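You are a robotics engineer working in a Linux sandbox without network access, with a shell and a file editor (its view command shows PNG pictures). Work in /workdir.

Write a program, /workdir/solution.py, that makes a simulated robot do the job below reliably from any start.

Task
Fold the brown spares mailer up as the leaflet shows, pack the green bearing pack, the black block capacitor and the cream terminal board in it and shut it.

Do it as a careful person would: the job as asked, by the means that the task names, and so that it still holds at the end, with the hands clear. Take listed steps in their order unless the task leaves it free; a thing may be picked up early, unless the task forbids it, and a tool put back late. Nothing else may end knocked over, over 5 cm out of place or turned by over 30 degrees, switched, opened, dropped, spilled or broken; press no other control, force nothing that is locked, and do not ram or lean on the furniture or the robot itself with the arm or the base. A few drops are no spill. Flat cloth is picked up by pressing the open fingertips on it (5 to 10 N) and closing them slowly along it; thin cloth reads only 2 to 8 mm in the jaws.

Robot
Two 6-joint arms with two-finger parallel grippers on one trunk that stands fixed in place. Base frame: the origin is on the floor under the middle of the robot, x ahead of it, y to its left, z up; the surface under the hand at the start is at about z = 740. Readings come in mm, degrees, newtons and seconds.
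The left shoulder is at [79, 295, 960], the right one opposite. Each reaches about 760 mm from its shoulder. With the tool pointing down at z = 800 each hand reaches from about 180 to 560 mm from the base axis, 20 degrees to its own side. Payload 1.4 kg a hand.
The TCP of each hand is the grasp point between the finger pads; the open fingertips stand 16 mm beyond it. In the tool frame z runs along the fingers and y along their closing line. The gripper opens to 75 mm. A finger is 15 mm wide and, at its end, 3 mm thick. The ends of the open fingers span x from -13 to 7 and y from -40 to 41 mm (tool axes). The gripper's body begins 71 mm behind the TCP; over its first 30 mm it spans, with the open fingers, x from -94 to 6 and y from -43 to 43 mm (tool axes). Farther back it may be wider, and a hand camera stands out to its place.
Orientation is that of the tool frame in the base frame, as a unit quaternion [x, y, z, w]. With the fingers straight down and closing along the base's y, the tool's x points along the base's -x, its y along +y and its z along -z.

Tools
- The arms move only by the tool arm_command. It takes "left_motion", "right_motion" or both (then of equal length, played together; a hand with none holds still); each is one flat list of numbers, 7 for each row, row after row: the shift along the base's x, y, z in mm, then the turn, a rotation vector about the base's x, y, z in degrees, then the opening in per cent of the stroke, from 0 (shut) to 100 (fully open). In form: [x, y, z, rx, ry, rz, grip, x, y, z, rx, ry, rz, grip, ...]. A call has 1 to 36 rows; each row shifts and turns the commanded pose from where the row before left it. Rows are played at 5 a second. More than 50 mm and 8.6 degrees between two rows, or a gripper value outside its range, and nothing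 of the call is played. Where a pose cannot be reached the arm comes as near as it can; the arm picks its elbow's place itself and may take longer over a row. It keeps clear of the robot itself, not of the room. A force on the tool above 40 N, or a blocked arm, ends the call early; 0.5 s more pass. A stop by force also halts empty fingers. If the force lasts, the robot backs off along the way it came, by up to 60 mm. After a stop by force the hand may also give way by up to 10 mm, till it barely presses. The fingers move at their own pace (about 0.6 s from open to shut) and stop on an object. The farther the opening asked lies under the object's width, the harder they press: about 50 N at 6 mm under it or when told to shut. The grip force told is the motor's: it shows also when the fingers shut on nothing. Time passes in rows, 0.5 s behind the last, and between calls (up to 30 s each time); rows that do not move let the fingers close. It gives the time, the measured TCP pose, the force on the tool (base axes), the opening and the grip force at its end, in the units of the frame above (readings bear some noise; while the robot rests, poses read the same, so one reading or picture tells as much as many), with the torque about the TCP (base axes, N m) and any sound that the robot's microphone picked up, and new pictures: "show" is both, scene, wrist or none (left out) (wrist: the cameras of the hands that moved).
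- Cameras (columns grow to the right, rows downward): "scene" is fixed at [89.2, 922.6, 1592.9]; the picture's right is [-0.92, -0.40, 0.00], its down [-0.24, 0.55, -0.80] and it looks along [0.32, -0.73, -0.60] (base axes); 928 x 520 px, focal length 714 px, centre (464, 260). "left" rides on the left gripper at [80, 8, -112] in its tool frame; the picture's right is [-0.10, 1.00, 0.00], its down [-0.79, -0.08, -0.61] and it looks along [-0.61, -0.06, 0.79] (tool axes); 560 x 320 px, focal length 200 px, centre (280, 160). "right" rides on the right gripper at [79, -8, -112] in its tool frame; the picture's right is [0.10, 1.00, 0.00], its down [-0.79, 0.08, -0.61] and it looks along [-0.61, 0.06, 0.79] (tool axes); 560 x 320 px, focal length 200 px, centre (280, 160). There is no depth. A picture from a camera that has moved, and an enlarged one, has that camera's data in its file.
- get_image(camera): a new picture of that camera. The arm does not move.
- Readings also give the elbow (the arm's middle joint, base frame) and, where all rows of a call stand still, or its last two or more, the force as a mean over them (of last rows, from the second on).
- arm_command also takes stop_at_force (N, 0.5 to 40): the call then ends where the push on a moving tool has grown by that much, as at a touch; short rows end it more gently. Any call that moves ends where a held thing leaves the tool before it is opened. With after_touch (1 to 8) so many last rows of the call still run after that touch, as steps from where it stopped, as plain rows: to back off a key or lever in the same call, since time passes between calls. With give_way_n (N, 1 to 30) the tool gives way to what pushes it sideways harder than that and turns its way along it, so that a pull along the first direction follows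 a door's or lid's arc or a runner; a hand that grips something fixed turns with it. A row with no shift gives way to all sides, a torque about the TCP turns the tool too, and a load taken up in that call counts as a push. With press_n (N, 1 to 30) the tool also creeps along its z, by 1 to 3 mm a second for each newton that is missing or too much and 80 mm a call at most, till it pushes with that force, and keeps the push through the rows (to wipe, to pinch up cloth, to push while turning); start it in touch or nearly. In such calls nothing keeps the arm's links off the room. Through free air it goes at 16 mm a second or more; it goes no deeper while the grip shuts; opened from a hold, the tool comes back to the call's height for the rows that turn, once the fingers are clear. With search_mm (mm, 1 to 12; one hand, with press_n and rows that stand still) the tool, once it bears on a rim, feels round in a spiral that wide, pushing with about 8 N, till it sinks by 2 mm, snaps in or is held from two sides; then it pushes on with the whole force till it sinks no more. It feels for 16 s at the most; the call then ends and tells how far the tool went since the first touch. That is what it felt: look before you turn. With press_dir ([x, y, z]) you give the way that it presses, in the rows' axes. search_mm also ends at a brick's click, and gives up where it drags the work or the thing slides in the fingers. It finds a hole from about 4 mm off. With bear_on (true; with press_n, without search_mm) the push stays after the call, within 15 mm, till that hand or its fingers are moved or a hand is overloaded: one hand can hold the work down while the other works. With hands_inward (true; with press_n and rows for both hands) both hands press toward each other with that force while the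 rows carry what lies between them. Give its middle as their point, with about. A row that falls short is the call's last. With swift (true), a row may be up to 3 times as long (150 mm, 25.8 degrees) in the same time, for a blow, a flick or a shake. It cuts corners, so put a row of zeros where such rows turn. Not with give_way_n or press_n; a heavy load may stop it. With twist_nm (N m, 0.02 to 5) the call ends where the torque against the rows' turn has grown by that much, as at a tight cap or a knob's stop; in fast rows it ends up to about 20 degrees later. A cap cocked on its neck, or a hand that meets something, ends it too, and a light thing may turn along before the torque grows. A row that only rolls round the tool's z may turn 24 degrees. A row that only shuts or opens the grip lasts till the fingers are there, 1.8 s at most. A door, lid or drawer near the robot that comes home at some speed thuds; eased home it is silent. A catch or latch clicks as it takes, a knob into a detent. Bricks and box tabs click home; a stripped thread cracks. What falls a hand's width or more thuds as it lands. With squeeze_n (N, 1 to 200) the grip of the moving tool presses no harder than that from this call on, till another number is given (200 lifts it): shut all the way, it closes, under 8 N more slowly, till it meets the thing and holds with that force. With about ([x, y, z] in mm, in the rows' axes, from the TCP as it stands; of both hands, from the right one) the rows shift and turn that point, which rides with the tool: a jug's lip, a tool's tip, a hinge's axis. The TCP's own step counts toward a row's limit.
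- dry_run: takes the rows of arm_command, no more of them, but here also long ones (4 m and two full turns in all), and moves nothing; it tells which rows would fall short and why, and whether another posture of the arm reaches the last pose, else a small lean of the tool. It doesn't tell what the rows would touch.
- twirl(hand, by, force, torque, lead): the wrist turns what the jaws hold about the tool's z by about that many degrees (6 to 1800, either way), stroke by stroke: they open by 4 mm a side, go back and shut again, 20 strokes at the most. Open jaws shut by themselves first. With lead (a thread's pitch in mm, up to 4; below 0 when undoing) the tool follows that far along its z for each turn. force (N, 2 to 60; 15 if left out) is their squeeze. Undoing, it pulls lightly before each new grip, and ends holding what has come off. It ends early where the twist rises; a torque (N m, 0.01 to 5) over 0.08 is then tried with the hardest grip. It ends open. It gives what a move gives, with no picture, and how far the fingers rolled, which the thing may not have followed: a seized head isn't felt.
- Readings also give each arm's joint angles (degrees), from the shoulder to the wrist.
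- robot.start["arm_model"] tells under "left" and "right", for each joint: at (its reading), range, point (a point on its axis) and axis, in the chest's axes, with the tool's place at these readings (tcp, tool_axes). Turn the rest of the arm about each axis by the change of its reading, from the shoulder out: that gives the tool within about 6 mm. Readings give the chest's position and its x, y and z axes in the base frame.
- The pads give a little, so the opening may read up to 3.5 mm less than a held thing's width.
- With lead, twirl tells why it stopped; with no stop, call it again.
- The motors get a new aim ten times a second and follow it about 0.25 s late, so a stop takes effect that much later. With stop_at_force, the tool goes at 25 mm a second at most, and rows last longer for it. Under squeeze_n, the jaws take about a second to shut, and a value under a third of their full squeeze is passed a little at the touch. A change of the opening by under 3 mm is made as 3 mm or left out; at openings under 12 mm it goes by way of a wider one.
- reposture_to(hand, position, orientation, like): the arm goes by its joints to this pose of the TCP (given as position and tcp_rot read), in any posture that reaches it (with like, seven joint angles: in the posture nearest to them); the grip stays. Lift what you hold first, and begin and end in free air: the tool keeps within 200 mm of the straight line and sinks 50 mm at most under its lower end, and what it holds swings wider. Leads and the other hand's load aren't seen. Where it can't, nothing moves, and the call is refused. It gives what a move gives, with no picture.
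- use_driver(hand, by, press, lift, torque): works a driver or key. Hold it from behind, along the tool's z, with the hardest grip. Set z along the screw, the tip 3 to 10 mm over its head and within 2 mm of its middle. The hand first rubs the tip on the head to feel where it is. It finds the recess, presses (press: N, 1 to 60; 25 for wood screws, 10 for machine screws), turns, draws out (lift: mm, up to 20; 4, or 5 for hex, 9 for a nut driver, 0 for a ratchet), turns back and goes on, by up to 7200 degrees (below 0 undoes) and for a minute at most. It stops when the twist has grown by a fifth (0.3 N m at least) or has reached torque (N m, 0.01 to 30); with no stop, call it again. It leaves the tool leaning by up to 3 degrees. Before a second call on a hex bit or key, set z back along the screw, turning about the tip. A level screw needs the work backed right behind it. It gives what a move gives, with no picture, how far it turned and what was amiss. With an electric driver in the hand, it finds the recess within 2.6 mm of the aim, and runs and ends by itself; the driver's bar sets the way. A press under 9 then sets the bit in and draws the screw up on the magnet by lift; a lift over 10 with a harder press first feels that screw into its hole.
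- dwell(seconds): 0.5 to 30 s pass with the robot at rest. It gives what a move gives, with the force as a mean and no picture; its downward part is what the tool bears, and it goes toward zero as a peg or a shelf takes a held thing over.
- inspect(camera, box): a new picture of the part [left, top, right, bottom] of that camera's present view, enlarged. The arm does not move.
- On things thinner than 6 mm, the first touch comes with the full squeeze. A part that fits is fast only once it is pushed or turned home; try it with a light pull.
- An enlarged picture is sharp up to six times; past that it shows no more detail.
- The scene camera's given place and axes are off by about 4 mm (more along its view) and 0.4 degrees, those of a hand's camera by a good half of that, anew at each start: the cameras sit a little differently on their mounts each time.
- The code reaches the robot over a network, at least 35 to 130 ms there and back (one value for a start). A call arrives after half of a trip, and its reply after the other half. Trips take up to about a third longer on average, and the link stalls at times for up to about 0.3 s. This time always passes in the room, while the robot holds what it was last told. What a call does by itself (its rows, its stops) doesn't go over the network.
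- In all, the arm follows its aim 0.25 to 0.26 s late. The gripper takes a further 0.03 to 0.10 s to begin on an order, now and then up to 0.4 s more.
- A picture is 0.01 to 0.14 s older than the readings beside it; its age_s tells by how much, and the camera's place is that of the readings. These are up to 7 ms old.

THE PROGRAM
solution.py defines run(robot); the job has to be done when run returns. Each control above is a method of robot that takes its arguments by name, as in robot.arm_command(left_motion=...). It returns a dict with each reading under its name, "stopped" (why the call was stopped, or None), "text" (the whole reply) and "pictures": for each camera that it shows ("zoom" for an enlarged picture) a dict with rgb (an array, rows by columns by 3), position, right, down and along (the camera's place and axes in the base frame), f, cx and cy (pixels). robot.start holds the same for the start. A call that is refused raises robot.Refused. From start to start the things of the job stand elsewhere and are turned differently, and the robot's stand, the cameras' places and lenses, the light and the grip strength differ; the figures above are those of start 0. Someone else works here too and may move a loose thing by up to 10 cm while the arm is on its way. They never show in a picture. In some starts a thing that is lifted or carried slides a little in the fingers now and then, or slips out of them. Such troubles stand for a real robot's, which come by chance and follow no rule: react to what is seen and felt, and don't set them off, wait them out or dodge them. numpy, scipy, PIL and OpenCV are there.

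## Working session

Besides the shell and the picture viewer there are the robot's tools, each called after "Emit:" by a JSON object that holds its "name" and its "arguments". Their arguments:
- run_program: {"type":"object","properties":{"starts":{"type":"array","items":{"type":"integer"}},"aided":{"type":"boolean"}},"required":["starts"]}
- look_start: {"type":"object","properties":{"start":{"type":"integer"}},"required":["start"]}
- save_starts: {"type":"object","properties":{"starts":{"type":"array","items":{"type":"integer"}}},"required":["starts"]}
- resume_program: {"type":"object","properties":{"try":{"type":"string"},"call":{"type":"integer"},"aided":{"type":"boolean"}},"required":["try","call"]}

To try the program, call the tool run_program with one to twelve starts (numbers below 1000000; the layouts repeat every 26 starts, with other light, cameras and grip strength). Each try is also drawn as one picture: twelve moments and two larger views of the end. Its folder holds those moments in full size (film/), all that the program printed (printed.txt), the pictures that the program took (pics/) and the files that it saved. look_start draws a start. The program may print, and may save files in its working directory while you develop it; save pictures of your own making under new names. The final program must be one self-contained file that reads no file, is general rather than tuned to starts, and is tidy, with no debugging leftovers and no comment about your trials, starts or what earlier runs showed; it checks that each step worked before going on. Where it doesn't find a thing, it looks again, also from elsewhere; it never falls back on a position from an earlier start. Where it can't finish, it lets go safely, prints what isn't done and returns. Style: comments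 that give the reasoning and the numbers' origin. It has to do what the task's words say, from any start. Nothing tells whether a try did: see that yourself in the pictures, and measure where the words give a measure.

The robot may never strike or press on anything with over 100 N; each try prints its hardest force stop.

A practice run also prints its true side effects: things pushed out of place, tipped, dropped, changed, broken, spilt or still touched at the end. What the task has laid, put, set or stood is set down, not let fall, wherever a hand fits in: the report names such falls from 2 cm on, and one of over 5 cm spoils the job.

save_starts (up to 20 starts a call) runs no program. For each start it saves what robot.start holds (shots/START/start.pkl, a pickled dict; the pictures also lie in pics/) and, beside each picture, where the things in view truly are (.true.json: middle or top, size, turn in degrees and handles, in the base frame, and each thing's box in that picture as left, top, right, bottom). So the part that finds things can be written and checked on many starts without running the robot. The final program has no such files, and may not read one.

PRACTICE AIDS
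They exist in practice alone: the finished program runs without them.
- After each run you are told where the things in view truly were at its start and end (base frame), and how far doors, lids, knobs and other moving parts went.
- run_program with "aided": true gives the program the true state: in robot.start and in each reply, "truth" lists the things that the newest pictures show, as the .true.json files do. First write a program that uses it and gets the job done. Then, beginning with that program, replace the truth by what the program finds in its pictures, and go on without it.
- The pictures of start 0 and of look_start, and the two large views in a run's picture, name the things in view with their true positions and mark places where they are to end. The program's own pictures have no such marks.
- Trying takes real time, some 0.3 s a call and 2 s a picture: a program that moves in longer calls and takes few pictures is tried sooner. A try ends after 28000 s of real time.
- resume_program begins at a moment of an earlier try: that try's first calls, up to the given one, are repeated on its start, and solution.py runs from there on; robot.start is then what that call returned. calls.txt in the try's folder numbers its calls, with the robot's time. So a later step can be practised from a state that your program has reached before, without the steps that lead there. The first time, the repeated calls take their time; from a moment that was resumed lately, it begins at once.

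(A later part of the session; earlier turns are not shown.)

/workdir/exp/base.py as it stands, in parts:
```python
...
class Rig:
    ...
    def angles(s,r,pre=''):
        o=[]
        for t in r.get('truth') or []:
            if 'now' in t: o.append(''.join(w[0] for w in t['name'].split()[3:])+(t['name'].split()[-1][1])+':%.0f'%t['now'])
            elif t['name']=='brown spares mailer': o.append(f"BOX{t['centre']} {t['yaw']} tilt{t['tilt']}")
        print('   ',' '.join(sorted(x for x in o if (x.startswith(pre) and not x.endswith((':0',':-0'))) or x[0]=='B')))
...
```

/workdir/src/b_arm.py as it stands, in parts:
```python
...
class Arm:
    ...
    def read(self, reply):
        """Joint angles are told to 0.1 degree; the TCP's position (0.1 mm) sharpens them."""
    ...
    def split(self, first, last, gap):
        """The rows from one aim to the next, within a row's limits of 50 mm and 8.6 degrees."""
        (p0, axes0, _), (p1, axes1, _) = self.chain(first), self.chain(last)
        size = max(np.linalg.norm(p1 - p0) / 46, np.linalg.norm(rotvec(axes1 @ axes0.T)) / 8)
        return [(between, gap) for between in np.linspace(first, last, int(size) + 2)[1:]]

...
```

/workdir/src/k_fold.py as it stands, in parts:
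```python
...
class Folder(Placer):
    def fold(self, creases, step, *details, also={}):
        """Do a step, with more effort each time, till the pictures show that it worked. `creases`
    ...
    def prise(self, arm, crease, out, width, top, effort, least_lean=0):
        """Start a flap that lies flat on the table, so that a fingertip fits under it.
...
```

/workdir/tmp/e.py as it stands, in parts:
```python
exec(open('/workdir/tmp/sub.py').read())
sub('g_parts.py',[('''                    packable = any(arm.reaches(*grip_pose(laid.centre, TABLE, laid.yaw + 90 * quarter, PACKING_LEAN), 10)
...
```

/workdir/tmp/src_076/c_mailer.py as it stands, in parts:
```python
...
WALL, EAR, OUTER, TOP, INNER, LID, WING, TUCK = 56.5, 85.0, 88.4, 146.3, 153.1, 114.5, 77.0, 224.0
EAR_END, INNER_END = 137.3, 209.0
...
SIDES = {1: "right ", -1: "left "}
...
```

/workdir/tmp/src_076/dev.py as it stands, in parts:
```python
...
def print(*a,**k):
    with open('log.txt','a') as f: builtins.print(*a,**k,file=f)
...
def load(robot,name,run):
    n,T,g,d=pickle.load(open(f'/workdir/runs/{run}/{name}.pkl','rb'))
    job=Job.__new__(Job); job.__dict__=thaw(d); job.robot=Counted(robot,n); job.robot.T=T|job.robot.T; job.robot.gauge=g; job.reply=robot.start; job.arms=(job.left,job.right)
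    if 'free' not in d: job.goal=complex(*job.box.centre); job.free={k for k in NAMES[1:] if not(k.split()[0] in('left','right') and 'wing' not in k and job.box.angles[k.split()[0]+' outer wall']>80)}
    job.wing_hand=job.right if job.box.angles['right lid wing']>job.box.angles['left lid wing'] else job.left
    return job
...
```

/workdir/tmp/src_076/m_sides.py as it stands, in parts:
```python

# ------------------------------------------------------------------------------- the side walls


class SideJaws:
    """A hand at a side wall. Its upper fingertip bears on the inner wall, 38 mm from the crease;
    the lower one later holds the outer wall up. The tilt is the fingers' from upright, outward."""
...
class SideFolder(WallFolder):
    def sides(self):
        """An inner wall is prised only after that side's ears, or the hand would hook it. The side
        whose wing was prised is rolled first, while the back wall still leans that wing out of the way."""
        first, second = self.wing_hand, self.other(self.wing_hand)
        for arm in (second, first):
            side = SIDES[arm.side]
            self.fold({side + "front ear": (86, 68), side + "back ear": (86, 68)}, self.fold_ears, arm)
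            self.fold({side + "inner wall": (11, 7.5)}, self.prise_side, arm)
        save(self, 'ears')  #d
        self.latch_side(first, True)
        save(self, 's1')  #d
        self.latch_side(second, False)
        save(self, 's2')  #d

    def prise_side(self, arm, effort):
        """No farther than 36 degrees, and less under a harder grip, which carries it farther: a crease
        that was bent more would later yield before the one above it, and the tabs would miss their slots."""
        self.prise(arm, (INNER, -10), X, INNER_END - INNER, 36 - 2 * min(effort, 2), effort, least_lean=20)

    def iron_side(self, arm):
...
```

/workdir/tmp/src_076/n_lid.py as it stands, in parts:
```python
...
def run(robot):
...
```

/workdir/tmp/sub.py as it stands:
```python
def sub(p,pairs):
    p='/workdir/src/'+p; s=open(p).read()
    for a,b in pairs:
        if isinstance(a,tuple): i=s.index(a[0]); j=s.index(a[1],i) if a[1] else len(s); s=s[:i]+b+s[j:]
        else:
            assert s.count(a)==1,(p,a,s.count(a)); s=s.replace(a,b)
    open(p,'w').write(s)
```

```bash
cd /workdir; grep -c RETRY runs/077_start*/log.txt; grep -h -E "RETRY|!!" runs/077_start85/log.txt | cut -c1-200; grep -A1 "look.*FE" runs/077_start85/log.txt | cut -c1-200; echo; sed -n '/CHECKPOINT ears/,$p' runs/077_start106/log.txt | cut -c1-220
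```

```text
runs/077_start105/log.txt:0
runs/077_start106/log.txt:4
runs/077_start108/log.txt:2
runs/077_start110/log.txt:1
runs/077_start112/log.txt:0
runs/077_start114/log.txt:0
runs/077_start116/log.txt:4
runs/077_start118/log.txt:1
runs/077_start120/log.txt:2
runs/077_start122/log.txt:1
runs/077_start85/log.txt:1
runs/077_start87/log.txt:1
  !! 45 stopped in row 21 (right hand): the force on the tool passed its limit at 40 N (the readings are from after the stop); the commanded pose is now the measured one
  !! 109 left hand out of reach, approached as far as the arm can: row 1 (row 1: the arm can't take that pose from this posture; short by 0.0 mm and 3.0 degrees)
  !! 126 the right forearm leant on something, up to 5 N
RETRY ['front wall']
  !! 208 stopped in row 8 (left hand): the held thing left the tool; the commanded pose is now the measured one
  !! 236 heard: click, click
  !! 255 heard: click, click
  !! 380 stopped in row 1 (right hand): the held thing left the tool; the commanded pose is now the measured one
  !! 383 stopped in row 1 (right hand): the held thing left the tool; the commanded pose is now the measured one
  !! 386 stopped in row 1 (right hand): the held thing left the tool; the commanded pose is now the measured one
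[look FW] c151 t337 box(412,-1,-90,tilt0) LFE-9 RFE-9
      share 0.86 (412,1,-90) FW73 BW67 lid2 | d(0.1,1.4,-0.1) FW-71 RFE+8 LFE+8
--
[look FW] c159 t367 box(413,0,-90,tilt0) FW147 LFE-13 RFE-13
      share 0.91 (414,1,-90) FW90 BW68 lid2 | d(1.2,0.8,0.2) FW-56
--
[look RFE RBE] c169 t401 box(413,-1,-90,tilt0) RFE86
      share 0.85 (413,1,-90) RFE85 RBE86 FW82 BW69 lid1 | d(0.3,2.2,0.1) FW+4
--
[look RIW] c185 t429 box(417,5,-92,tilt0) BW78 RBE85 RFE86
      share 0.86 (418,7,-92) RIW9 FW81 BW78 lid-0 | d(0.8,1.4,-0.3) FW+3 RFE-3
--
[look LFE LBE] c197 t464 box(417,5,-92,tilt0) LFE84
      share 0.92 (417,7,-92) LFE87 LBE88 FW82 BW70 lid-1 | d(0.3,1.8,-0.2) FW+4 LFE+3 LBE+3
--
[look LIW] c217 t497 box(417,0,-90,tilt0) BW78 LBE86 LFE84
      share 0.88 (417,3,-90) LIW9 FW81 BW80 lid-2 | d(0.1,2.8,-0.2) FW+4 LFE+3

CHECKPOINT ears call 260
felt 0.0
[under] c270 t561 box(419,-14,-89,tilt0) FW86 LIW21 LWT2
      l tip [194.4 -16.6   5.7] miss [ 1.5  2.2 -0.3] F [-2.3  0.7 -2. ] dq [ 0.2 -0.5 -0.   0.3  1.3  0.3] gap 0.0
[propped] c276 t577 box(413,-14,-92,tilt0) BW81 LBE89 LFE89 LIW51 LOW88 LWT48
      l tip [ 73.9 -22.6  42.9] miss [-3.9  8.5  7.2] F [ 0.4 -0.1 -1.7] dq [-0.3  0.1 -0.6 -1.6 -0.6  0.1] gap 63.1
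[rolled] c277 t579 box(414,-18,-93,tilt0) LIW97 LWT64
      l tip [ 77.3 -19.8  22.5] miss [2.8 5.8 7. ] F [ 1.2 -0.8  0.3] dq [ 0.  -0.4 -0.6  0.7  2.1  0.1] gap 32.9
[pinched] c278 t581 box(411,-4,-90,tilt0) LIW119 LOW90 LWT61
      l tip [ 95.2 -26.9  17.6] miss [-10.2  12.9  10.4] F [-0.1 -0.1 -0.2] dq [ 0.1 -0.6 -1.  -1.7  0.6  0.2] gap 8.8
[down -7] c279 t583 box(412,-4,-91,tilt1) 
      l tip [ 96.7 -26.3  18.2] miss [-9.7 12.3  9.1] F [ 1.6 -1.3 -0.2] dq [ 0.6 -0.4 -0.9 -1.9  1.9 -0. ] gap 11.7
[down -14] c280 t584 box(413,-4,-91,tilt1) ROW2
      l tip [ 98.  -26.1  19. ] miss [-9.2 12.1  8.2] F [ 0.9 -1.1  0.6] dq [ 0.8 -0.2 -0.9 -1.9  2.5 -0.3] gap 16.6
[down -21] c281 t586 box(413,-5,-91,tilt2) LIW117 LWT63
      l tip [ 99.4 -25.8  19.8] miss [-8.8 11.8  7.2] F [ 0.2 -0.3 -0.5] dq [ 0.8 -0.2 -0.5 -2.4  2.7 -0.7] gap 22.3
[look LOW] c287 t594 box(362,21,-91,tilt0) FW82 LBE85 LFE84 LIW69 LOW52 LWT32
      share 0.88 (363,21,-91) LOW51 FW86 BW74 lid-2 | d(0.4,-0.5,-0.1) FW+4 BW-8 RFE+3 LFE+3 LWT-31 LIW+33
[look LOW] c290 t594 box(362,21,-91,tilt0) 
      share 0.89 (363,20,-91) LOW52 FW86 BW74 lid-2 | d(1.0,-1.1,-0.1) FW+5 BW-8 RFE+3 RIW-3 LWT-33 LIW+38
RETRY side 0
CHECKPOINT retry290 call 290
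[look ] c299 t627 box(413,3,-90,tilt0) BW73 FW86
      share 0.86 (413,3,-90) FW89 BW74 lid-2 | d(-0.4,-0.3,-0.0) FW+3 ROW-3 LWT-33 LIW+38
[look ] c302 t627 box(413,3,-90,tilt0) 
      share 0.90 (413,3,-90) FW89 BW74 lid-3 | d(-0.4,-0.1,-0.0) FW+3 lid-3 RFE+3 ROW-4 LWT-32 LIW+39 LLW-3
[propped] c308 t650 box(403,-6,-94,tilt0) BW79 LIW74 LOW66 LWT36 ROW-0
      l tip [ 68.6 -17.5  46.4] miss [1.3 3.5 3.7] F [-1.8 -0.1 -1.5] dq [-0.2 -0.6 -0.  -0.1  0.4  0.3] gap 62.8
[rolled] c309 t653 box(411,-9,-95,tilt2) BW92 FW84 LBE140 LFE107 LIW116 LOW92 LWT-5 lid-2 ROW2
      l tip [50.3 -8.1 43.5] miss [ 29.9  -5.9 -14.1] F [ 4.3  0.3 -0.6] dq [ 0.2  2.1  0.8  2.2  6.1 -2. ] gap 53.9
TROUBLE Stopped('the inner wall does not roll down')
[look LOW] c315 t664 box(381,-31,-102,tilt0) BW85 LBE85 LFE84 LIW70 LLW6 LOW51 LWT5 lid-0 RLW2 ROW-0
      share 0.83 (381,-32,-102) LOW51 FW89 BW78 lid-1 | d(-0.2,-0.9,0.2) FW+5 BW-7 RFE+5
[look LOW] c318 t664 box(381,-31,-102,tilt0) 
      share 0.83 (382,-32,-102) LOW54 FW88 BW78 lid-1 | d(0.3,-1.5,0.2) FW+3 BW-7 tuck+3 RFE+3 RBE+3 LWT-37 LIW+35
RETRY side 0
CHECKPOINT retry318 call 318
[look ] c325 t705 box(418,-4,-91,tilt0) BW76 FW86
      share 0.83 (418,-6,-91) FW89 BW77 lid-2 | d(-0.2,-2.0,0.1) FW+3 LWT-37 LIW+35
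[look ] c328 t705 box(418,-4,-91,tilt0) 
      share 0.86 (418,-6,-91) FW88 BW77 lid-2 | d(0.0,-2.3,0.1) LWT-37 LIW+36
[propped] c332 t728 box(414,-10,-92,tilt0) BW87 LBE88 LFE88 LIW86 LOW78 LWT17
      l tip [ 68.  -19.4  48.2] miss [1.9 5.4 1.9] F [-1.8  0.1 -1.9] dq [-0.3 -0.1 -0.6  0.3  0.5  0.2] gap 62.8
[rolled] c333 t730 box(411,-13,-93,tilt0) LBE90 LFE90 LIW126 LOW90 LWT34
      l tip [ 73.9 -21.4  20.2] miss [6.2 7.4 9.2] F [ 1.6 -0.2  0.4] dq [-0.1 -0.9 -0.1  0.2  2.9 -0.6] gap 33.1
[pinched] c334 t732 box(409,4,-92,tilt0) LWT50
      l tip [ 92.3 -26.7  19.3] miss [-7.3 12.7  8.7] F [ 0.   0.2 -1.2] dq [-0.  -0.3 -0.9 -1.6  0.6  0.1] gap 11.7
[down -7] c335 t734 box(410,2,-93,tilt1) LIW120 LWT59
      l tip [ 94.  -24.8  19.5] miss [-7.  10.8  7.8] F [ 2.1 -2.2  1.6] dq [ 0.8 -0.1 -1.  -1.2  2.3 -0.1] gap 10.7
[down -14] c336 t735 box(410,2,-93,tilt1) ROW2
      l tip [ 95.9 -24.7  20. ] miss [-7.  10.7  7.2] F [ 1.1 -1.  -0.6] dq [ 0.7 -0.3 -0.4 -2.2  2.1 -0.7] gap 16.3
[down -21] c337 t737 box(411,1,-93,tilt2) 
      l tip [ 96.7 -23.7  21.3] miss [-6.2  9.7  5.7] F [ 0.4 -0.8  0. ] dq [ 0.9  0.  -0.4 -2.   2.7 -0.7] gap 21.1
[look LOW] c343 t745 box(368,10,-84,tilt75) BW85 FW84 LBE85 LFE84 LIW73 LOW53 LWT31
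      share 0.17 (449,47,-90) LOW85 FW59 BW77 lid84 | d(80.6,37.1,-6.5) FW-25 BW-7 lid+84 RBE-103 ROW+4 RWT+3 LFE+5 LBE+5 LOW+32 LWT+51 LIW+25
[look LOW] c346 t745 box(368,10,-84,tilt75) 
      share 0.38 (439,27,-84) LOW46 FW120 BW73 lid91 | d(70.1,17.5,0.0) FW+36 BW-12 lid+91 RBE+3 ROW+11 RWT+93 LOW-7 LWT-65 LIW+31
[look LOW] c350 t809 box(368,10,-84,tilt75) 
      share 0.38 (439,29,-84) LOW46 FW121 BW80 lid81 | d(70.5,18.7,0.3) FW+37 BW-5 lid+81 RBE-109 ROW-3 RWT+83 LOW-7 LWT-64 LIW+32 LLW+3
[look LOW] c354 t841 box(368,10,-84,tilt75) BW75
      share 0.17 (437,24,-112) LOW57 FW90 BW-24 lid-4 | d(68.1,13.8,-28.3) FW+6 BW-99 lid-5 tuck-36 ROW+96 RWT+3 LOW+4 LWT-62 LIW+33 LLW-4
Traceback (most recent call last):
  File "solution.py", line 2565, in guarded
    for name in steps: t=time.process_time(); (getattr(job,name) if isinstance(name,str) else name)(); print(f'== {name} done, cpu {time.process_time()-t:.0f}')
                                              ~~~~~~~~~~~~~~~~~~~~~~~~~~~~~~~~~~~~~~~~~~~~~~~~~~~~~^^
  File "solution.py", line 2087, in sides
    self.latch_side(first, True)
    ~~~~~~~~~~~~~~~^^^^^^^^^^^^^
  File "solution.py", line 2120, in latch_side
    self.look(locked | {"front wall": 88, "back wall": 89}, [side + "outer wall"])
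    ~~~~~~~~~^^^^^^^^^^^^^^^^^^^^^^^^^^^^^^^^^^^^^^^^^^^^^^^^^^^^^^^^^^^^^^^^^^^^^
  File "solution.py", line 1221, in look
    raise Stuck("the mailer was lost from sight")
<run_path>.Stuck: the mailer was lost from sight

[failed] c357 t841 box(368,10,-84,tilt75) 
      r tip [178.3  38.  268.1] miss [ 0.  -2.2 -3. ] F [-0.7  0.6 -2.7] dq [-0.1 -0.4  1.3 -0.7 -0.4 -0.7] gap 75.0
```

View /workdir/runs/077_start106/film.png

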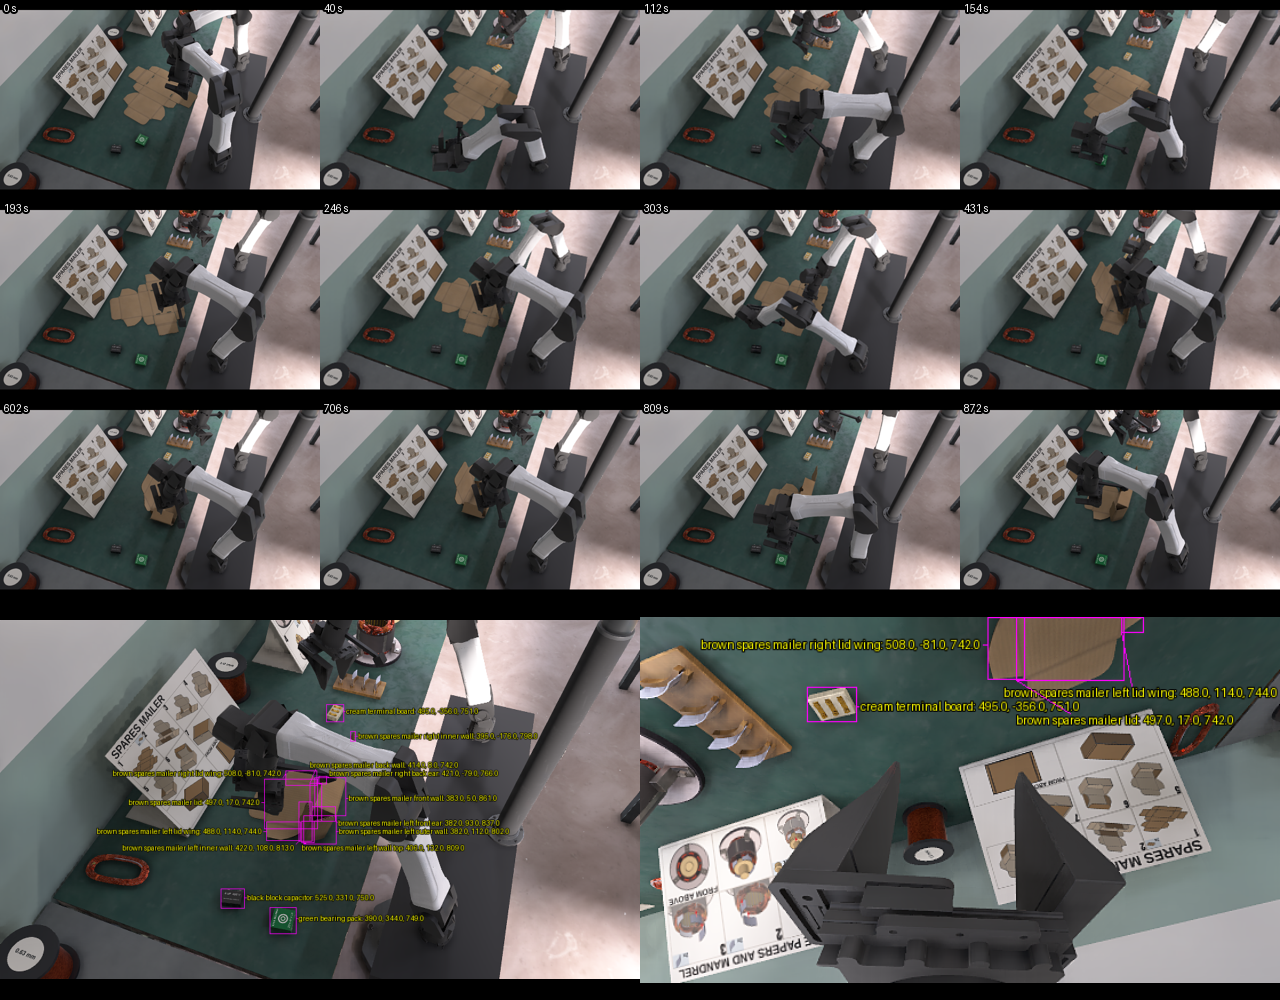

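```bash
cd /workdir; sed -n '/CHECKPOINT walls/,/CHECKPOINT ears/p' runs/077_start106/log.txt | cut -c1-200; echo; for s in 85 87 105 108 110 112 114 116 118 120 122; do echo == $s; sed -n '/CHECKPOINT ears/,/CHECKPOINT s1/p' runs/077_start$s/log.txt | grep -E "^\[(under|propped|rolled|pinched|down)|tip" | cut -c1-95 | paste - - | sed 's/  */ /g' | cut -c1-175; done
```

```text
CHECKPOINT walls call 184
== walls done, cpu 12
[flat] c189 t402 box(413,-12,-90,tilt0) BW68 RBE146
      r tip [54.4 35.5 26.5] miss [-0.4 -2.3 -4.5] F [-0.9  1.1  0.3] dq [ 0.1  0.8  0.1 -0.6 -0.   0.5] gap 0.0
[flat] c193 t414 box(413,-12,-90,tilt0) FW77 RBE85 RFE148
      r tip [ 57.  -34.7  20.9] miss [-3.   1.5  1.1] F [-3.8  1.2  0.1] dq [ 0.5 -0.2  0.4 -2.   0.4  1.5] gap 0.0
[look RFE RBE] c198 t426 box(413,-12,-90,tilt0) RFE84
      share 0.87 (413,-12,-89) RFE86 RBE86 FW81 BW68 lid0 | d(-0.1,-0.1,0.6) FW+4
lean 20 force 18.0 landed 8.9 0.7
slid 5 -4.0 0.5
gap 72.8 miss [3.9 4.8 0.9]
  !! 209 stopped in row 8 (right hand): the held thing left the tool; the commanded pose is now the measured one
  !! 210 stopped in row 1 (right hand): the held thing left the tool; the commanded pose is now the measured one
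[rolled] c211 t450 box(416,-4,-91,tilt0) BW80 RBE95 RFE101 RIW9
      r tip [157.9 -18.4  17.7] miss [0.5 8.4 7.6] F [  1.6   0.6 -14.9] dq [-0.3 -1.2  0.3 -1.3  1.2 -0.8] gap 48.9
[look RIW] c218 t458 box(416,-3,-92,tilt0) BW78 RBE85 RFE84
      share 0.85 (417,-4,-92) RIW8 FW81 BW78 lid0 | d(0.6,-1.2,0.4) FW+4
[flat] c222 t468 box(416,-3,-92,tilt0) BW70 LBE145
      l tip [54.8 34.6 25.7] miss [-0.9 -1.4 -3.7] F [-1.1  0.7 -0.7] dq [ 0.2  0.4 -0.1  0.4  0.3  0.2] gap 0.0
[flat] c226 t480 box(416,-3,-92,tilt0) LBE85 LFE149
      l tip [ 55.4 -35.3  24.1] miss [-1.4  2.2 -2.1] F [-1.6 -0.5 -1. ] dq [ 0.3  0.2 -0.5  0.3  0.8  0.1] gap 0.0
[look LFE LBE] c231 t493 box(416,-3,-92,tilt0) LFE84
      share 0.90 (417,-3,-91) LFE87 LBE86 FW81 BW70 lid-1 | d(0.9,-0.0,0.5) FW+4
lean 20 force 18.0 landed 6.1 0.5
slid 5 -4.1 0.6
gap 73.3 miss [ 2.4 -2.9  1.6]
[rolled] c243 t515 box(418,-9,-90,tilt0) BW76 LBE97 LFE100 LIW8
      l tip [159.  -13.4  18.6] miss [-0.7  3.4  6.7] F [  0.3  -0.6 -12.6] dq [ 0.2 -0.6 -0.4  0.3  0.9 -0.9] gap 53.7
[look LIW] c248 t522 box(418,-9,-90,tilt0) BW78 LBE85 LFE84
      share 0.88 (418,-10,-90) LIW7 FW81 BW79 lid-2 | d(-0.6,-1.0,0.2) FW+4 LFE+4
RETRY ['left inner wall']
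CHECKPOINT retry248 call 248
lean 20 force 20.0 landed 4.4 0.5
slid 3 -2.1 0.8
gap 71.8 miss [ 0.6 -4.9  1.7]
[rolled] c255 t536 box(419,-13,-89,tilt0) LFE90 LIW46 LWT2
      l tip [167.5 -11.9  18.2] miss [-6.3  2.   6.3] F [ -0.1  -1.1 -14.8] dq [ 0.4 -1.2 -0.  -0.2 -0.5 -0.2] gap 52.2
[look LIW] c260 t543 box(419,-14,-89,tilt0) LFE84 LIW18 LWT-0
      share 0.87 (420,-14,-89) LIW15 FW81 BW80 lid-3 | d(0.3,-0.1,0.4) FW+4 RFE+3 LFE+3 LIW-3
CHECKPOINT ears call 260

== 85
[under] c228 t516 box(417,0,-90,tilt0) FW88 LIW15 LWT4	 l tip [197.4 -13.4 7.3] miss [-1.4 -0.6 -2.2] F [-2.6 0.7 -0.5] dq [ 0.1 0.7 -0.1 -0.
[propped] c232 t530 box(412,0,-94,tilt0) BW86 FW87 LBE89 LFE89 LIW26 LOW89 LWT66	 l tip [ 72.6 -19.7 45.7] miss [-2.7 5.7 4.4] F [ 0.8 -0.5 -0.9] dq [-0.4 0.3 -0.3 -1.
[rolled] c233 t533 box(412,-2,-94,tilt0) LIW57 LWT99	 l tip [ 74.7 -18.7 25.3] miss [5.4 4.7 4.1] F [ 1.4 -0.4 -1.1] dq [-0.2 -0.1 -0.5 0.8 
[pinched] c234 t535 box(411,5,-93,tilt0) LIW89 LOW90 LWT78	 l tip [ 84.9 -19.9 26.9] miss [0.1 5.9 1.1] F [ 0.6 0.5 -3. ] dq [-0. 0.4 -0.5 -0.6 
[down -7] c235 t537 box(411,4,-93,tilt0) LIW111 LWT69	 l tip [ 88.5 -22.2 23. ] miss [-1.5 8.2 4.4] F [ 2.1 0.2 -6. ] dq [-0.2 -0.3 -0. -1.
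[down -14] c236 t538 box(410,4,-93,tilt0) LIW100 LWT80	 l tip [ 89.8 -22.9 22.4] miss [-1. 8.9 4.8] F [ 1.9 -0. -3.6] dq [ 0.2 -0.2 0. -1.
== 87
[under] c253 t567 box(416,-12,-91,tilt0) LIW14 LWT6	 l tip [198.2 -13.5 5.7] miss [-2.2 -0.5 -0.3] F [-2.1 -0.2 0. ] dq [ 0.1 0.4 -0.5 0.
[propped] c257 t581 box(410,-11,-94,tilt0) BW85 LBE89 LFE89 LIW25 LOW88 LWT69	 l tip [ 73.2 -20.5 44. ] miss [-3.3 6.5 6.1] F [ 0.8 -0.5 -1.1] dq [-0.3 0.1 -0.4 -1.
[rolled] c258 t584 box(409,-17,-94,tilt0) LIW63 LOW90 LWT96	 l tip [ 76. -19.9 22.4] miss [4.1 5.9 7. ] F [ 1.2 -0.1 -0.5] dq [ 0. -0.7 0. -0.1 
[pinched] c259 t586 box(408,-10,-93,tilt0) LIW102 LWT71	 l tip [ 85.5 -21.3 22.9] miss [-0.5 7.4 5.1] F [ 0.3 0.8 -3.5] dq [-0.2 -0.5 -0.1 -1.
[down -7] c260 t587 box(409,-12,-93,tilt0) BW87 LWT80	 l tip [ 88.6 -23.4 20.5] miss [-1.6 9.4 6.9] F [ 2.2 0. -5.1] dq [-0.1 -0.7 0. -1.
== 105
[under] c230 t511 box(421,-18,-85,tilt0) FW84 RIW15 ROW2 RWT5	 r tip [196.9 -12.6 8.5] miss [-0.9 -1.4 -2.7] F [-2.1 0.3 -0.7] dq [ 0.1 0.4 0. -0.
[propped] c234 t524 box(418,-18,-83,tilt0) BW86 FW82 RBE90 RFE90 RIW29 ROW90 RWT61	 r tip [ 72.1 -19.5 45.9] miss [-2.2 5.5 4.3] F [-0.9 0.8 -3.8] dq [-0. 0. -0.3 -1.
[rolled] c235 t526 box(417,-15,-82,tilt0) FW84 RIW70 RWT88	 r tip [ 74.6 -17.8 24.2] miss [5.5 3.8 5.2] F [ 1.3 -0.7 -0.6] dq [-0. -0.5 -0.1 0.2 
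[pinched] c236 t528 box(415,-25,-82,tilt0) BW83 RIW96 RWT74	 r tip [ 87.1 -20.8 22.4] miss [-2.1 6.8 5.6] F [ 0.3 -0. -2.2] dq [ 0. -0.5 -0.2 -0.
[down -7] c237 t529 box(415,-23,-83,tilt0) RIW109 RWT71	 r tip [ 89.9 -22.5 20.8] miss [-2.9 8.6 6.6] F [ 2. -1.5 -1.9] dq [ 0.4 -0.4 -0.3 -1.
[down -14] c238 t531 box(416,-23,-83,tilt0) RIW101 RWT80	 r tip [ 91.4 -22.4 20.4] miss [-2.5 8.4 6.8] F [ 1.5 -2. 0.9] dq [ 0.8 -0.3 -0.2 -1.
== 108
[under] c249 t536 box(411,-13,-89,tilt0) FW87	 l tip [206.6 -10.3 4.5] miss [-10.6 -4.2 1.1] F [-8.9 2.7 -5.5] dq [ 1.6 -0.1 0. 
[propped] c254 t551 box(408,-12,-91,tilt0) BW86 LBE89 LFE89 LIW28 LOW89 LWT66	 l tip [ 74.1 -19.5 44.8] miss [-4.1 5.5 5.3] F [-1.2 0.7 -3.8] dq [ 0. 0.1 -0.3 -1.
[rolled] c255 t553 box(407,-15,-92,tilt0) LIW59 LWT98	 l tip [ 76.4 -18.8 23. ] miss [3.7 4.8 6.4] F [ 1.1 -0.4 -0.8] dq [-0. -0.6 -0.2 0.4 
[pinched] c256 t555 box(406,-8,-92,tilt0) BW84 LIW83 LWT82	 l tip [ 85.5 -19.6 23.2] miss [-0.5 5.6 4.9] F [ 0.6 -0.1 -2.2] dq [-0.2 -0.4 -0.4 -0.
[down -7] c257 t556 box(405,-8,-92,tilt0) LBE91 LFE92 LIW104 LOW90 LWT70	 l tip [ 89.9 -21.7 20.9] miss [-2.9 7.7 6.4] F [ 2.1 -0.8 -3.2] dq [ 0.2 -0.5 -0.1 -1.
[down -14] c258 t558 box(404,-9,-91,tilt0) LBE90 LFE90 LIW100 LWT80	 l tip [ 92.1 -24.3 19.2] miss [-3.3 10.3 8. ] F [ 1.8 -1. -1. ] dq [ 0.3 -0.4 -0.6 -1.
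== 110
[under] c253 t587 box(416,-12,-92,tilt0) FW88 RIW12 RWT6	 r tip [198.3 -13.4 6.5] miss [-2.3 -0.6 -0.7] F [-2.8 0.7 -0.5] dq [ 0.2 0.4 -0.1 -0.
[propped] c257 t601 box(412,-12,-89,tilt0) BW90 RBE90 RFE90 RIW22 ROW90 RWT70	 r tip [ 74.3 -19.9 44.7] miss [-4.4 5.9 5.4] F [-1. 0.5 -3.3] dq [-0. 0.2 -0.5 -1.
[rolled] c258 t603 box(411,-8,-89,tilt0) RIW61 RWT98	 r tip [ 75.3 -19.6 23.3] miss [4.8 5.6 6.1] F [ 1.4 -0.7 0.3] dq [-0.1 -0.3 -0.6 0.8 
[pinched] c259 t605 box(409,-21,-90,tilt0) BW88 RIW87 RWT79	 r tip [ 88.3 -22.5 23.3] miss [-3.3 8.6 4.7] F [ 0.2 0.4 -2.5] dq [-0.1 -0.1 -0.6 -1.
[down -7] c260 t607 box(409,-20,-90,tilt0) RBE92 RFE92 RIW104 RWT70	 r tip [ 91.2 -23.6 21.4] miss [-4.2 9.6 6. ] F [ 2.1 -1.2 -1.3] dq [ 0.4 -0.1 -0.6 -1.
[down -14] c261 t607 box(409,-19,-90,tilt0) RBE90 RFE90 RIW101 RWT80	 r tip [ 94.6 -23.4 20.6] miss [-5.8 9.4 6.6] F [ 1.3 -2.2 1.7] dq [ 0.7 0.2 -1.3 -0.
== 112
[under] c226 t499 box(420,-20,-86,tilt0) FW85 LIW15 LOW2 LWT4	 l tip [197.4 -15.9 6.1] miss [-1.4 1.9 -0.4] F [-4.6 2. -2.7] dq [ 0.5 0.1 0. -0.
[propped] c231 t514 box(417,-20,-88,tilt0) BW90 LBE90 LFE90 LIW25 LOW90 LWT66	 l tip [ 71.9 -18.3 44. ] miss [-2. 4.3 6.2] F [ 1.4 -0.5 -0.5] dq [-0.3 -0.3 0.5 -2.
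[rolled] c232 t517 box(417,-25,-88,tilt0) BW89 LIW61 LWT94	 l tip [ 73.5 -16.6 24.9] miss [6.7 2.6 4.5] F [ 1.5 -0.8 0.1] dq [ 0.1 -0.2 -0.2 1.3 
[pinched] c233 t519 box(414,-13,-88,tilt0) BW86 LIW79 LWT85	 l tip [ 86.8 -19.1 24.7] miss [-1.8 5.1 3.3] F [ 0.4 0.2 -2.3] dq [ 0. -0.2 -0.2 -0.
[down -7] c234 t521 box(414,-13,-88,tilt0) LBE93 LFE93 LIW96 LWT74	 l tip [ 89.1 -20.7 22.1] miss [-2.1 6.7 5.3] F [ 2.2 -0.8 -2.1] dq [ 0.5 -0.4 0. -1.
[down -14] c235 t522 box(414,-15,-88,tilt0) LBE90 LFE90 LIW107	 l tip [ 93.3 -20.3 20.8] miss [-4.5 6.3 6.4] F [ 1.5 -1.3 -2.5] dq [ 0.3 -0.4 -0.6 -0.
[down -21] c236 t524 box(414,-15,-88,tilt0) LIW100 LWT80	 l tip [ 94.4 -20.8 20.3] miss [-3.8 6.8 6.8] F [ 0.8 -0.8 -1.4] dq [ 0.6 -0.5 -0.2 -1.
== 114
[under] c224 t498 box(420,-4,-92,tilt0) FW88 LIW16 LOW2 LWT4	 l tip [196.4 -15. 7.8] miss [-0.4 1. -2. ] F [-2.5 0.4 -1.3] dq [ 0.2 0.3 -0.5 0.
[propped] c228 t511 box(416,-4,-94,tilt0) BW88 FW86 LBE90 LFE90 LIW43 LOW90 LWT53	 l tip [ 73.8 -21.7 43.5] miss [-3.9 7.7 6.6] F [-0.2 0.2 -1.9] dq [-0.2 0.2 -0.5 -1.
[rolled] c229 t514 box(415,-9,-95,tilt0) LIW61 LWT98	 l tip [ 76.2 -21. 22.9] miss [4. 7. 6.5] F [ 1.3 -0.4 -0.9] dq [-0.2 -0.3 -0.6 0.4 
[pinched] c230 t516 box(414,1,-95,tilt0) BW85 LIW99 LWT72	 l tip [ 87.5 -22.3 22.2] miss [-2.5 8.3 5.8] F [ 0.8 -1.2 0.4] dq [-0. -0. -1.3 0.
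[down -7] c231 t518 box(414,0,-95,tilt0) LIW108	 l tip [ 91.3 -23.7 20.8] miss [-4.3 9.7 6.6] F [ 1.9 -1.3 -2.8] dq [ 0.1 -0.2 -0.8 -0.
[down -14] c232 t519 box(414,0,-95,tilt0) LIW100 LWT81	 l tip [ 93. -23.4 20.3] miss [-4. 9.4 7. ] F [ 1.5 -1.5 -0.7] dq [ 0.4 -0.2 -0.7 -1.
== 116
[under] c296 t666 box(418,-4,-89,tilt0) FW88 LIW15 LOW2 LWT4	 l tip [197.4 -12.9 7.7] miss [-1.4 -1.1 -2.1] F [-3.2 0.8 -1.8] dq [ 0.3 0.3 -0. 0.
[propped] c299 t679 box(414,-4,-92,tilt0) BW87 LBE89 LFE89 LIW26 LOW89 LWT66	 l tip [ 73.7 -19.5 45. ] miss [-3.8 5.5 5.2] F [-1.2 0.8 -3.8] dq [ 0. 0.1 -0.3 -1.
[rolled] c300 t682 box(414,-8,-92,tilt0) LIW58 LOW90 LWT99	 l tip [ 75.9 -19.5 23.3] miss [4.2 5.5 6.1] F [ 1.4 -0.9 0.6] dq [ 0. -0.3 -0.6 0.8 
[pinched] c301 t683 box(414,-1,-92,tilt0) LIW89 LWT78	 l tip [ 85.8 -19.1 24.5] miss [-0.8 5.1 3.5] F [ 0.7 -0.4 -1.2] dq [ 0.1 -0.1 -0.4 -0.
[down -7] c302 t685 box(414,-1,-92,tilt0) LBE93 LFE93 LIW96 LWT74	 l tip [ 86.5 -21.5 22. ] miss [0.5 7.5 5.4] F [ 3.3 -2.7 2.5] dq [ 0.7 0.2 -1. 0.2 
[down -14] c303 t686 box(414,-2,-92,tilt0) LBE90 LFE90 LIW105 LWT75	 l tip [ 91.6 -21.3 20.7] miss [-2.8 7.3 6.5] F [ 1.6 -1.6 -0.8] dq [ 0.4 -0.3 -0.5 -0.
[down -21] c304 t688 box(413,-3,-91,tilt0) LIW100 LWT80	 l tip [ 92.2 -22.6 20.1] miss [-1.6 8.6 6.9] F [ 1.2 -1.1 -0.2] dq [ 0.5 -0.1 -0.5 -0.
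== 118
[under] c204 t459 box(418,-12,-86,tilt0) FW87	 l tip [209.4 -12.5 5. ] miss [-13.4 -1.1 2.2] F [-11.6 3.6 -7. ] dq [ 2. 0.5 -1
TROUBLE Stopped('the fingertip did not get under the inner wall')	[under] c229 t504 box(419,1,-90,tilt0) LIW12 LOW2 LWT6
 l tip [196.5 -12.6 8. ] miss [-0.5 -1.4 -1.3] F [-2.2 0.4 -0.9] dq [0.2 0.1 0.2 0. 0.	[propped] c233 t518 box(415,1,-92,tilt0) BW89 LBE89 LFE89 LIW24 LOW88 LWT71
 l tip [ 73.6 -20.3 43.9] miss [-3.7 6.3 6.2] F [-1. 0.7 -3.6] dq [-0. -0.1 -0.4 -1.	[rolled] c234 t521 box(415,-4,-92,tilt0) LIW59 LOW90 LWT99
 l tip [ 75.4 -19.7 23. ] miss [4.8 5.8 6.4] F [ 1.4 -0.7 0.3] dq [-0. -0.4 -0.5 0.7 	[pinched] c235 t522 box(415,5,-92,tilt0) BW88 LIW99 LWT72
 l tip [ 87.9 -19.8 23.2] miss [-2.9 5.8 4.8] F [ 0.2 -0.1 -2.1] dq [ 0. -0.3 -0.3 -0.	[down -7] c236 t524 box(414,4,-92,tilt0) LIW105 LWT76
 l tip [ 90.5 -22. 22.1] miss [-3.5 8. 5.3] F [ 2.4 -1.9 0.1] dq [ 0.7 0. -0.7 -0.	[down -14] c237 t525 box(414,4,-91,tilt0) LIW100 LWT80
 l tip [ 91.9 -22.5 20.8] miss [-3. 8.5 6.4] F [ 1.7 -1.6 0.7] dq [ 0.7 -0.1 -0.5 -1.	
== 120
[under] c263 t556 box(418,-13,-88,tilt0) FW88 LIW17 LOW2 LWT4	 l tip [194.9 -14.7 6.6] miss [ 1.1 0.5 -0.9] F [-1.6 0.5 -0.3] dq [-0. 0. 0.2 -0.
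[propped] c269 t572 box(411,-12,-92,tilt0) BW83 LBE89 LFE89 LIW32 LOW88 LWT65	 l tip [ 76. -21.9 43.1] miss [-5.6 7.1 6.3] F [-0.7 0.3 -2.3] dq [-0.1 0.3 -0.5 -2.
[rolled] c270 t574 box(410,-19,-92,tilt0) LIW72 LWT89	 l tip [ 76.2 -19.3 24.2] miss [3.9 5.3 5.2] F [ 1.2 -0.4 -0.3] dq [ 0. -0.2 -0.4 0.4 
[pinched] c271 t576 box(409,-7,-91,tilt0) LBE91 LIW101 LOW90 LWT71	 l tip [ 88.6 -21.5 21.6] miss [-3.6 7.5 6.4] F [ 0.3 -0. -1.9] dq [-0.1 -0.4 -0.5 -0.
[down -7] c272 t578 box(408,-9,-90,tilt0) LWT80	 l tip [ 91.9 -25.2 21. ] miss [-4.9 11.2 6.4] F [ 2. -0.4 -3.7] dq [ 0. -0.1 -0.7 -1.
== 122
[under] c318 t640 box(422,2,-92,tilt0) FW86 RIW14 RWT4	 r tip [198.8 -13.6 5.9] miss [-2.8 -0.4 0.1] F [-3.9 1.5 -1.6] dq [ 0.5 0.1 0.3 -0.
[propped] c323 t655 box(416,1,-88,tilt0) BW85 RBE90 RFE90 RIW36 ROW90 RWT58	 r tip [ 74.8 -20.2 44. ] miss [-4.9 6.2 6.1] F [-1. 0.5 -3.1] dq [-0. 0.1 -0.5 -1.
[rolled] c324 t657 box(415,9,-87,tilt0) RIW70 RWT90	 r tip [ 74.9 -18.7 25.3] miss [5.2 4.7 4.1] F [ 1.3 0. -1.7] dq [-0.2 -0.2 -0.2 0.3 
[pinched] c325 t659 box(414,2,-89,tilt0) RIW110 RWT70	 r tip [ 86.6 -21.2 23.2] miss [-1.6 7.2 4.8] F [ 0.4 0.2 -2.6] dq [-0.2 -0.2 -0.5 -0.
[down -7] c326 t661 box(414,2,-89,tilt0) RIW103 RWT77	 r tip [ 88. -23.1 21.7] miss [-1. 9.1 5.7] F [ 2.6 -1.1 -1.5] dq [ 0.3 -0.1 -0.6 -0.
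[down -14] c327 t662 box(414,2,-89,tilt0) RIW100 RWT81	 r tip [ 89.1 -23.7 20.9] miss [-0.3 9.7 6.4] F [ 2.2 -1.1 -0.2] dq [ 0.4 0. -0.7 -0.
```

```bash
cd /workdir; cat > tmp/v24.py <<'E'
import re,glob,sys
for f in sorted(glob.glob('/workdir/runs/07[0347]_start*/log.txt')):
    L=open(f).read().split('\n'); run=f.split('/')[3]; st={}; out={'L':[],'R':[]}; force=None; peak=None; slid=None
    for i,l in enumerate(L):
        m=re.match(r'lean (\d+) force ([\d.]+)',l)
        if m: force=m[2]
        m=re.match(r'slid (\d+) (\S+)',l)
        if m: slid=m[2]
        if l.startswith('['):
            for k,v in re.findall(r' ([A-Z]{2,3})(-?\d+)',l.split(')',1)[-1]): st[k]=int(v)
            tag=l[1:l.index(']')]
            side=L[i+1].strip()[:1].upper() if i+1<len(L) else ''
            if tag=='rolled' and 'gap' in L[i+1]:
                g=float(L[i+1].split()[-1])
                if g>42 and side in 'LR': peak=(side,st.get(side+'IW',0),g)
                if g<42 and side in 'LR' and st.get(side+'OW',0)>60: out[side].append(f"rolled {st.get(side+'WT')}")
            m=re.match(r'look ([LR])IW',tag)
            if m and peak:
                seen=re.search(m[1]+r'IW(-?\d+)',L[i+1])[1]
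                out[m[1]].append(f"P(f{force} s{slid} {peak[1]} g{peak[2]:.0f}>{st.get(m[1]+'IW',0)}/{seen})"); peak=None
            if tag=='propped' and side in 'LR': out[side].append(f"prop {st.get(side+'IW')}/{st.get(side+'WT')}")
            if l.startswith('[look') and tag[5:] in('LOW','ROW'): out[tag[5]].append(f"={st.get(tag[5:])}")
        if 'did not get under' in l: out[last].append('NOTUNDER')
        if re.match(r'\s+[lr] tip',l): last=l.strip()[0].upper()
    for s,o in out.items():
        if o: print(run[1:3],run[9:],s,' '.join(o))
E
python3 tmp/v24.py
```

```text
73 26 L P(f18.0 s-5.5 8 g52>8/8) prop 26/63 rolled 99 =90
73 26 R P(f18.0 s-4.5 10 g54>10/9) prop 31/60 rolled 99 =90
73 27 L P(f18.0 s-5.1 8 g50>8/8) prop 27/66 rolled 99 =90
73 27 R P(f18.0 s-5.7 8 g51>8/9) prop 28/65 rolled 90 =90
73 28 L P(f18.0 s-5.9 31 g60>9/10) prop 27/70 rolled 91 =90
73 28 R P(f18.0 s-5.5 9 g59>9/9) prop 31/60 rolled 98 =90
73 30 L P(f18.0 s-1.6 8 g59>8/11) prop 26/67 rolled 99 =90
73 30 R P(f18.0 s-2.3 10 g57>10/13) prop 29/65 rolled 99 =89
73 32 L P(f18.0 s-3.1 9 g58>9/11) prop 30/67 rolled 99 =90
73 32 R P(f18.0 s-7.9 7 g51>7/10) prop 25/71 rolled 98 =90
73 33 L P(f18.0 s-2.0 7 g54>7/7) P(f20.0 s-5.6 35 g58>14/14) prop 42/48 rolled 93 =90
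73 33 R P(f18.0 s-2.7 8 g50>8/11) prop 28/64 rolled 99 =90
73 34 L P(f18.0 s-4.2 26 g58>8/9) prop 26/65 rolled 84 =90
73 34 R P(f18.0 s-1.9 9 g55>9/9) prop 30/62 rolled 99 =90
73 37 L P(f18.0 s-2.7 9 g52>9/10) prop 27/63 rolled 99 =90
73 37 R P(f18.0 s-3.7 8 g52>8/10) prop 28/64 rolled 99 =90
73 38 L P(f18.0 s-3.8 9 g52>9/10) prop 29/66 rolled 96 =90
73 38 R P(f18.0 s-5.7 8 g52>8/9) prop 34/57 rolled 98 =90
73 41 L P(f18.0 s-7.4 10 g57>10/10) prop 32/61 rolled 99 =89
73 41 R P(f18.0 s-6.0 9 g51>9/10) prop 39/58 rolled 99 =90
73 44 L P(f18.0 s-3.2 10 g51>10/11) prop 32/62 rolled 99 =90
73 44 R P(f18.0 s-4.0 6 g52>6/9) prop 24/68 rolled 98 =90
73 48 L P(f18.0 s-4.6 8 g52>8/7) P(f20.0 s-4.3 43 g54>17/12) prop 47/43 rolled 98 =90
73 48 R P(f18.0 s-6.6 12 g57>8/10) prop 26/69 rolled 96 =90
74 55 L P(f18.0 s-4.7 8 g56>8/8) prop 29/64 rolled 99 =90
74 55 R P(f18.0 s-6.9 9 g57>9/8) prop 28/64 rolled 92 =90
74 57 L P(f18.0 s-4.9 9 g58>9/8) prop 30/59 rolled 99 =90
74 57 R P(f18.0 s-5.5 8 g55>8/8) prop 26/69 rolled 92 =90
74 61 L P(f18.0 s-3.9 8 g54>8/8) prop 26/65 rolled 90 =90
74 61 R P(f18.0 s-2.2 9 g52>9/10) prop 30/62 rolled 98 =90
74 68 L P(f18.0 s-1.8 10 g58>10/10) prop 31/63 rolled 99 =90
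74 68 R P(f18.0 s-6.3 33 g60>11/10) prop 32/66 rolled 98 =91
74 71 L P(f18.0 s-3.5 8 g57>8/8) prop 28/64 rolled 99 =89
74 71 R P(f18.0 s-2.6 8 g57>8/9) NOTUNDER =None prop 27/66 rolled 99 =90
74 72 L P(f18.0 s-3.3 8 g51>8/9) prop 28/64 rolled 98 =89
74 72 R P(f18.0 s-3.2 8 g54>8/8) prop 26/74 rolled 91 =90
74 73 L P(f18.0 s-3.1 9 g54>9/10) prop 29/64 rolled 89 =89
74 73 R P(f18.0 s-2.3 29 g60>9/10) prop 29/66 rolled 99 =90
74 74 L P(f18.0 s-1.7 2 g50>2/5) P(f20.0 s-2.2 8 g52>8/10) prop 27/68 rolled 99 =90
74 74 R P(f18.0 s-2.2 9 g60>9/10) prop 29/67 rolled 99 =91
74 75 L P(f18.0 s-4.4 8 g50>8/8) prop 28/69 rolled 99 =90
74 75 R P(f18.0 s-2.9 8 g52>8/9) prop 27/68 rolled 90 =90
74 76 L P(f18.0 s-4.1 8 g57>8/9) NOTUNDER =None prop 26/73 rolled 98 =90
74 76 R P(f18.0 s-3.9 7 g54>7/9) NOTUNDER =None prop 25/75 rolled 92 =90
74 77 L P(f18.0 s-7.0 8 g54>8/9) prop 27/68 rolled 99 =90
74 77 R P(f18.0 s-3.2 8 g52>8/12) prop 28/71 rolled 98 =89
77 105 L P(f18.0 s-4.8 9 g59>9/8) prop 30/64 rolled 98 =90
77 105 R P(f18.0 s-4.6 9 g58>9/9) prop 29/61 rolled 88 =90
77 106 L P(f18.0 s-4.1 8 g54>8/7) P(f20.0 s-2.1 46 g52>18/15) prop 51/48 rolled 64 =52 =52 prop 74/36 =51 =51 prop 86/17 rolled 34 =53 =53 =53 =53
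77 106 R P(f18.0 s-4.0 9 g49>9/8)
77 108 L P(f18.0 s-3.4 9 g59>9/10) prop 28/66 rolled 98 =90
77 108 R P(f18.0 s-4.5 9 g52>9/10) prop 29/70 rolled 98 =90
77 110 L P(f18.0 s-4.2 9 g51>9/13) prop 29/69 rolled 99 =90
77 110 R P(f18.0 s-2.6 6 g49>6/10) prop 22/70 rolled 98 =90
77 112 L P(f18.0 s-1.6 9 g56>9/11) prop 25/66 rolled 94 =90
77 112 R P(f18.0 s-3.1 10 g56>8/10) prop 26/64 rolled 99 =90
77 114 L P(f18.0 s-7.3 10 g50>10/9) prop 43/53 rolled 98 =90
77 114 R P(f18.0 s-4.3 10 g50>10/11) prop 31/60 rolled 99 =90
77 116 L P(f18.0 s-2.3 8 g54>8/8) prop 26/66 rolled 99 =90
77 116 R P(f18.0 s-1.9 8 g52>8/7) P(f20.0 s-4.2 13 g54>13/12) prop 38/57 rolled 98 =90
77 118 L P(f18.0 s-4.0 6 g52>6/8) NOTUNDER =None prop 24/71 rolled 99 =90
77 118 R P(f18.0 s-2.9 8 g51>8/10) prop 27/66 rolled 99 =89
77 120 L P(f18.0 s-3.5 32 g60>11/11) prop 32/65 rolled 89 =90 =90
77 120 R P(f18.0 s-2.8 10 g60>10/9) prop 30/59 rolled 99 =90
77 122 L P(f18.0 s-2.1 7 g54>7/7) P(f20.0 s-3.1 35 g49>12/10) prop 35/70 rolled 98 =90
77 122 R P(f18.0 s-5.8 8 g50>8/9) prop 36/58 rolled 90 =90 =90
77 85 L P(f18.0 s-2.0 8 g51>8/9) prop 26/66 rolled 99 =90
77 85 R P(f18.0 s-1.7 8 g58>8/9) prop 28/63 rolled 99 =90
77 87 L P(f18.0 s-2.5 2 g55>2/4) P(f20.0 s-4.3 7 g56>7/9) prop 25/69 rolled 96 =90
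77 87 R P(f18.0 s-1.9 10 g59>10/11) prop 30/63 rolled 99 =89
```

```bash
cd /workdir; python3 - <<'E'
exec(open('/workdir/tmp/sub.py').read())
sub('m_sides.py',[('''            self.fold({side + "inner wall": (11, 7.5)}, self.prise_side, arm)
        save''','''            self.fold({side + "inner wall": PRISED}, self.prise_side, arm)
        save'''),
('''                self.fold({side + "inner wall": (11, 7.5)}, self.prise_side, arm)
            self.recentre''','''                self.fold({side + "inner wall": PRISED}, self.prise_side, arm)
            self.recentre'''),
('''# ------------------------------------------------------------------------------- the side walls

''','''# ------------------------------------------------------------------------------- the side walls

PRISED = (11, 6)    # the usual and the least angle of a prised inner wall; at 6 its rim is 6 mm up

'''),
('''        """No farther than 36 degrees, and less under a harder grip, which carries it farther: a crease
        that was bent more would later yield before the one above it, and the tabs would miss their slots."""
        self.prise(arm, (INNER, -10), X, INNER_END - INNER, 36 - 2 * min(effort, 2), effort, least_lean=20)
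''','''        """A crease that was bent past 40 degrees would later yield before the one above it, and the
        tabs would miss their slots. A harder grip carries the rim farther, and so does a rim that is
        already off the table: then the roll is shorter."""
        top = 36 - 2 * min(effort, 2) - np.interp(self.box.angles[SIDES[arm.side] + "inner wall"], [4, 7], [0, 7])
        self.prise(arm, (INNER, -10), X, INNER_END - INNER, top, effort, least_lean=20)
''')])
E
cat > tmp/v25.py <<'E'
import re,glob
# reading of each inner wall just before its first prise
for f in sorted(glob.glob('/workdir/runs/077_start*/look*.pkl')): pass
exec(open('/workdir/tmp/v1.py').read())
import pickle
for d in sorted(glob.glob('/workdir/runs/07[47]_start*')):
    o=[]
    for f in sorted(glob.glob(d+'/look*.pkl')):
        D=pickle.load(open(f,'rb'))
        if D['loose'] and 'ear' in D['loose'][0]:
            s=D['loose'][0].split()[0]; a=D['found'][2]['angles']; o.append('%.1f'%a[s+' inner wall'])
    print(d[-12:],o,end='; ')
E
timeout 250 python3 tmp/v25.py
```

```text
/074_start55 ['0.8', '0.2']; /074_start57 ['1.0', '0.9']; /074_start61 ['1.5', '1.7']; /074_start65 []; /074_start68 ['2.0', '0.6']; /074_start71 ['0.2', '0.0']; /074_start72 ['1.6', '0.2']; /074_start73 ['1.4', '1.7']; /074_start74 ['1.4', '1.2']; /074_start75 ['0.8', '1.6']; /074_start76 ['1.5', '1.5']; /074_start77 ['2.1', '1.1']; 077_start105 ['1.1', '1.6']; 077_start106 ['0.0', '0.6']; 077_start108 ['1.7', '2.2']; 077_start110 ['3.2', '2.0']; 077_start112 ['1.6', '0.4']; 077_start114 ['3.2', '0.6']; 077_start116 ['0.7', '0.7']; 077_start118 ['0.9', '1.6']; 077_start120 ['1.1', '0.9']; 077_start122 ['0.8', '1.9']; /077_start85 ['0.8', '1.0']; /077_start87 ['1.2', '0.3']; 
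```

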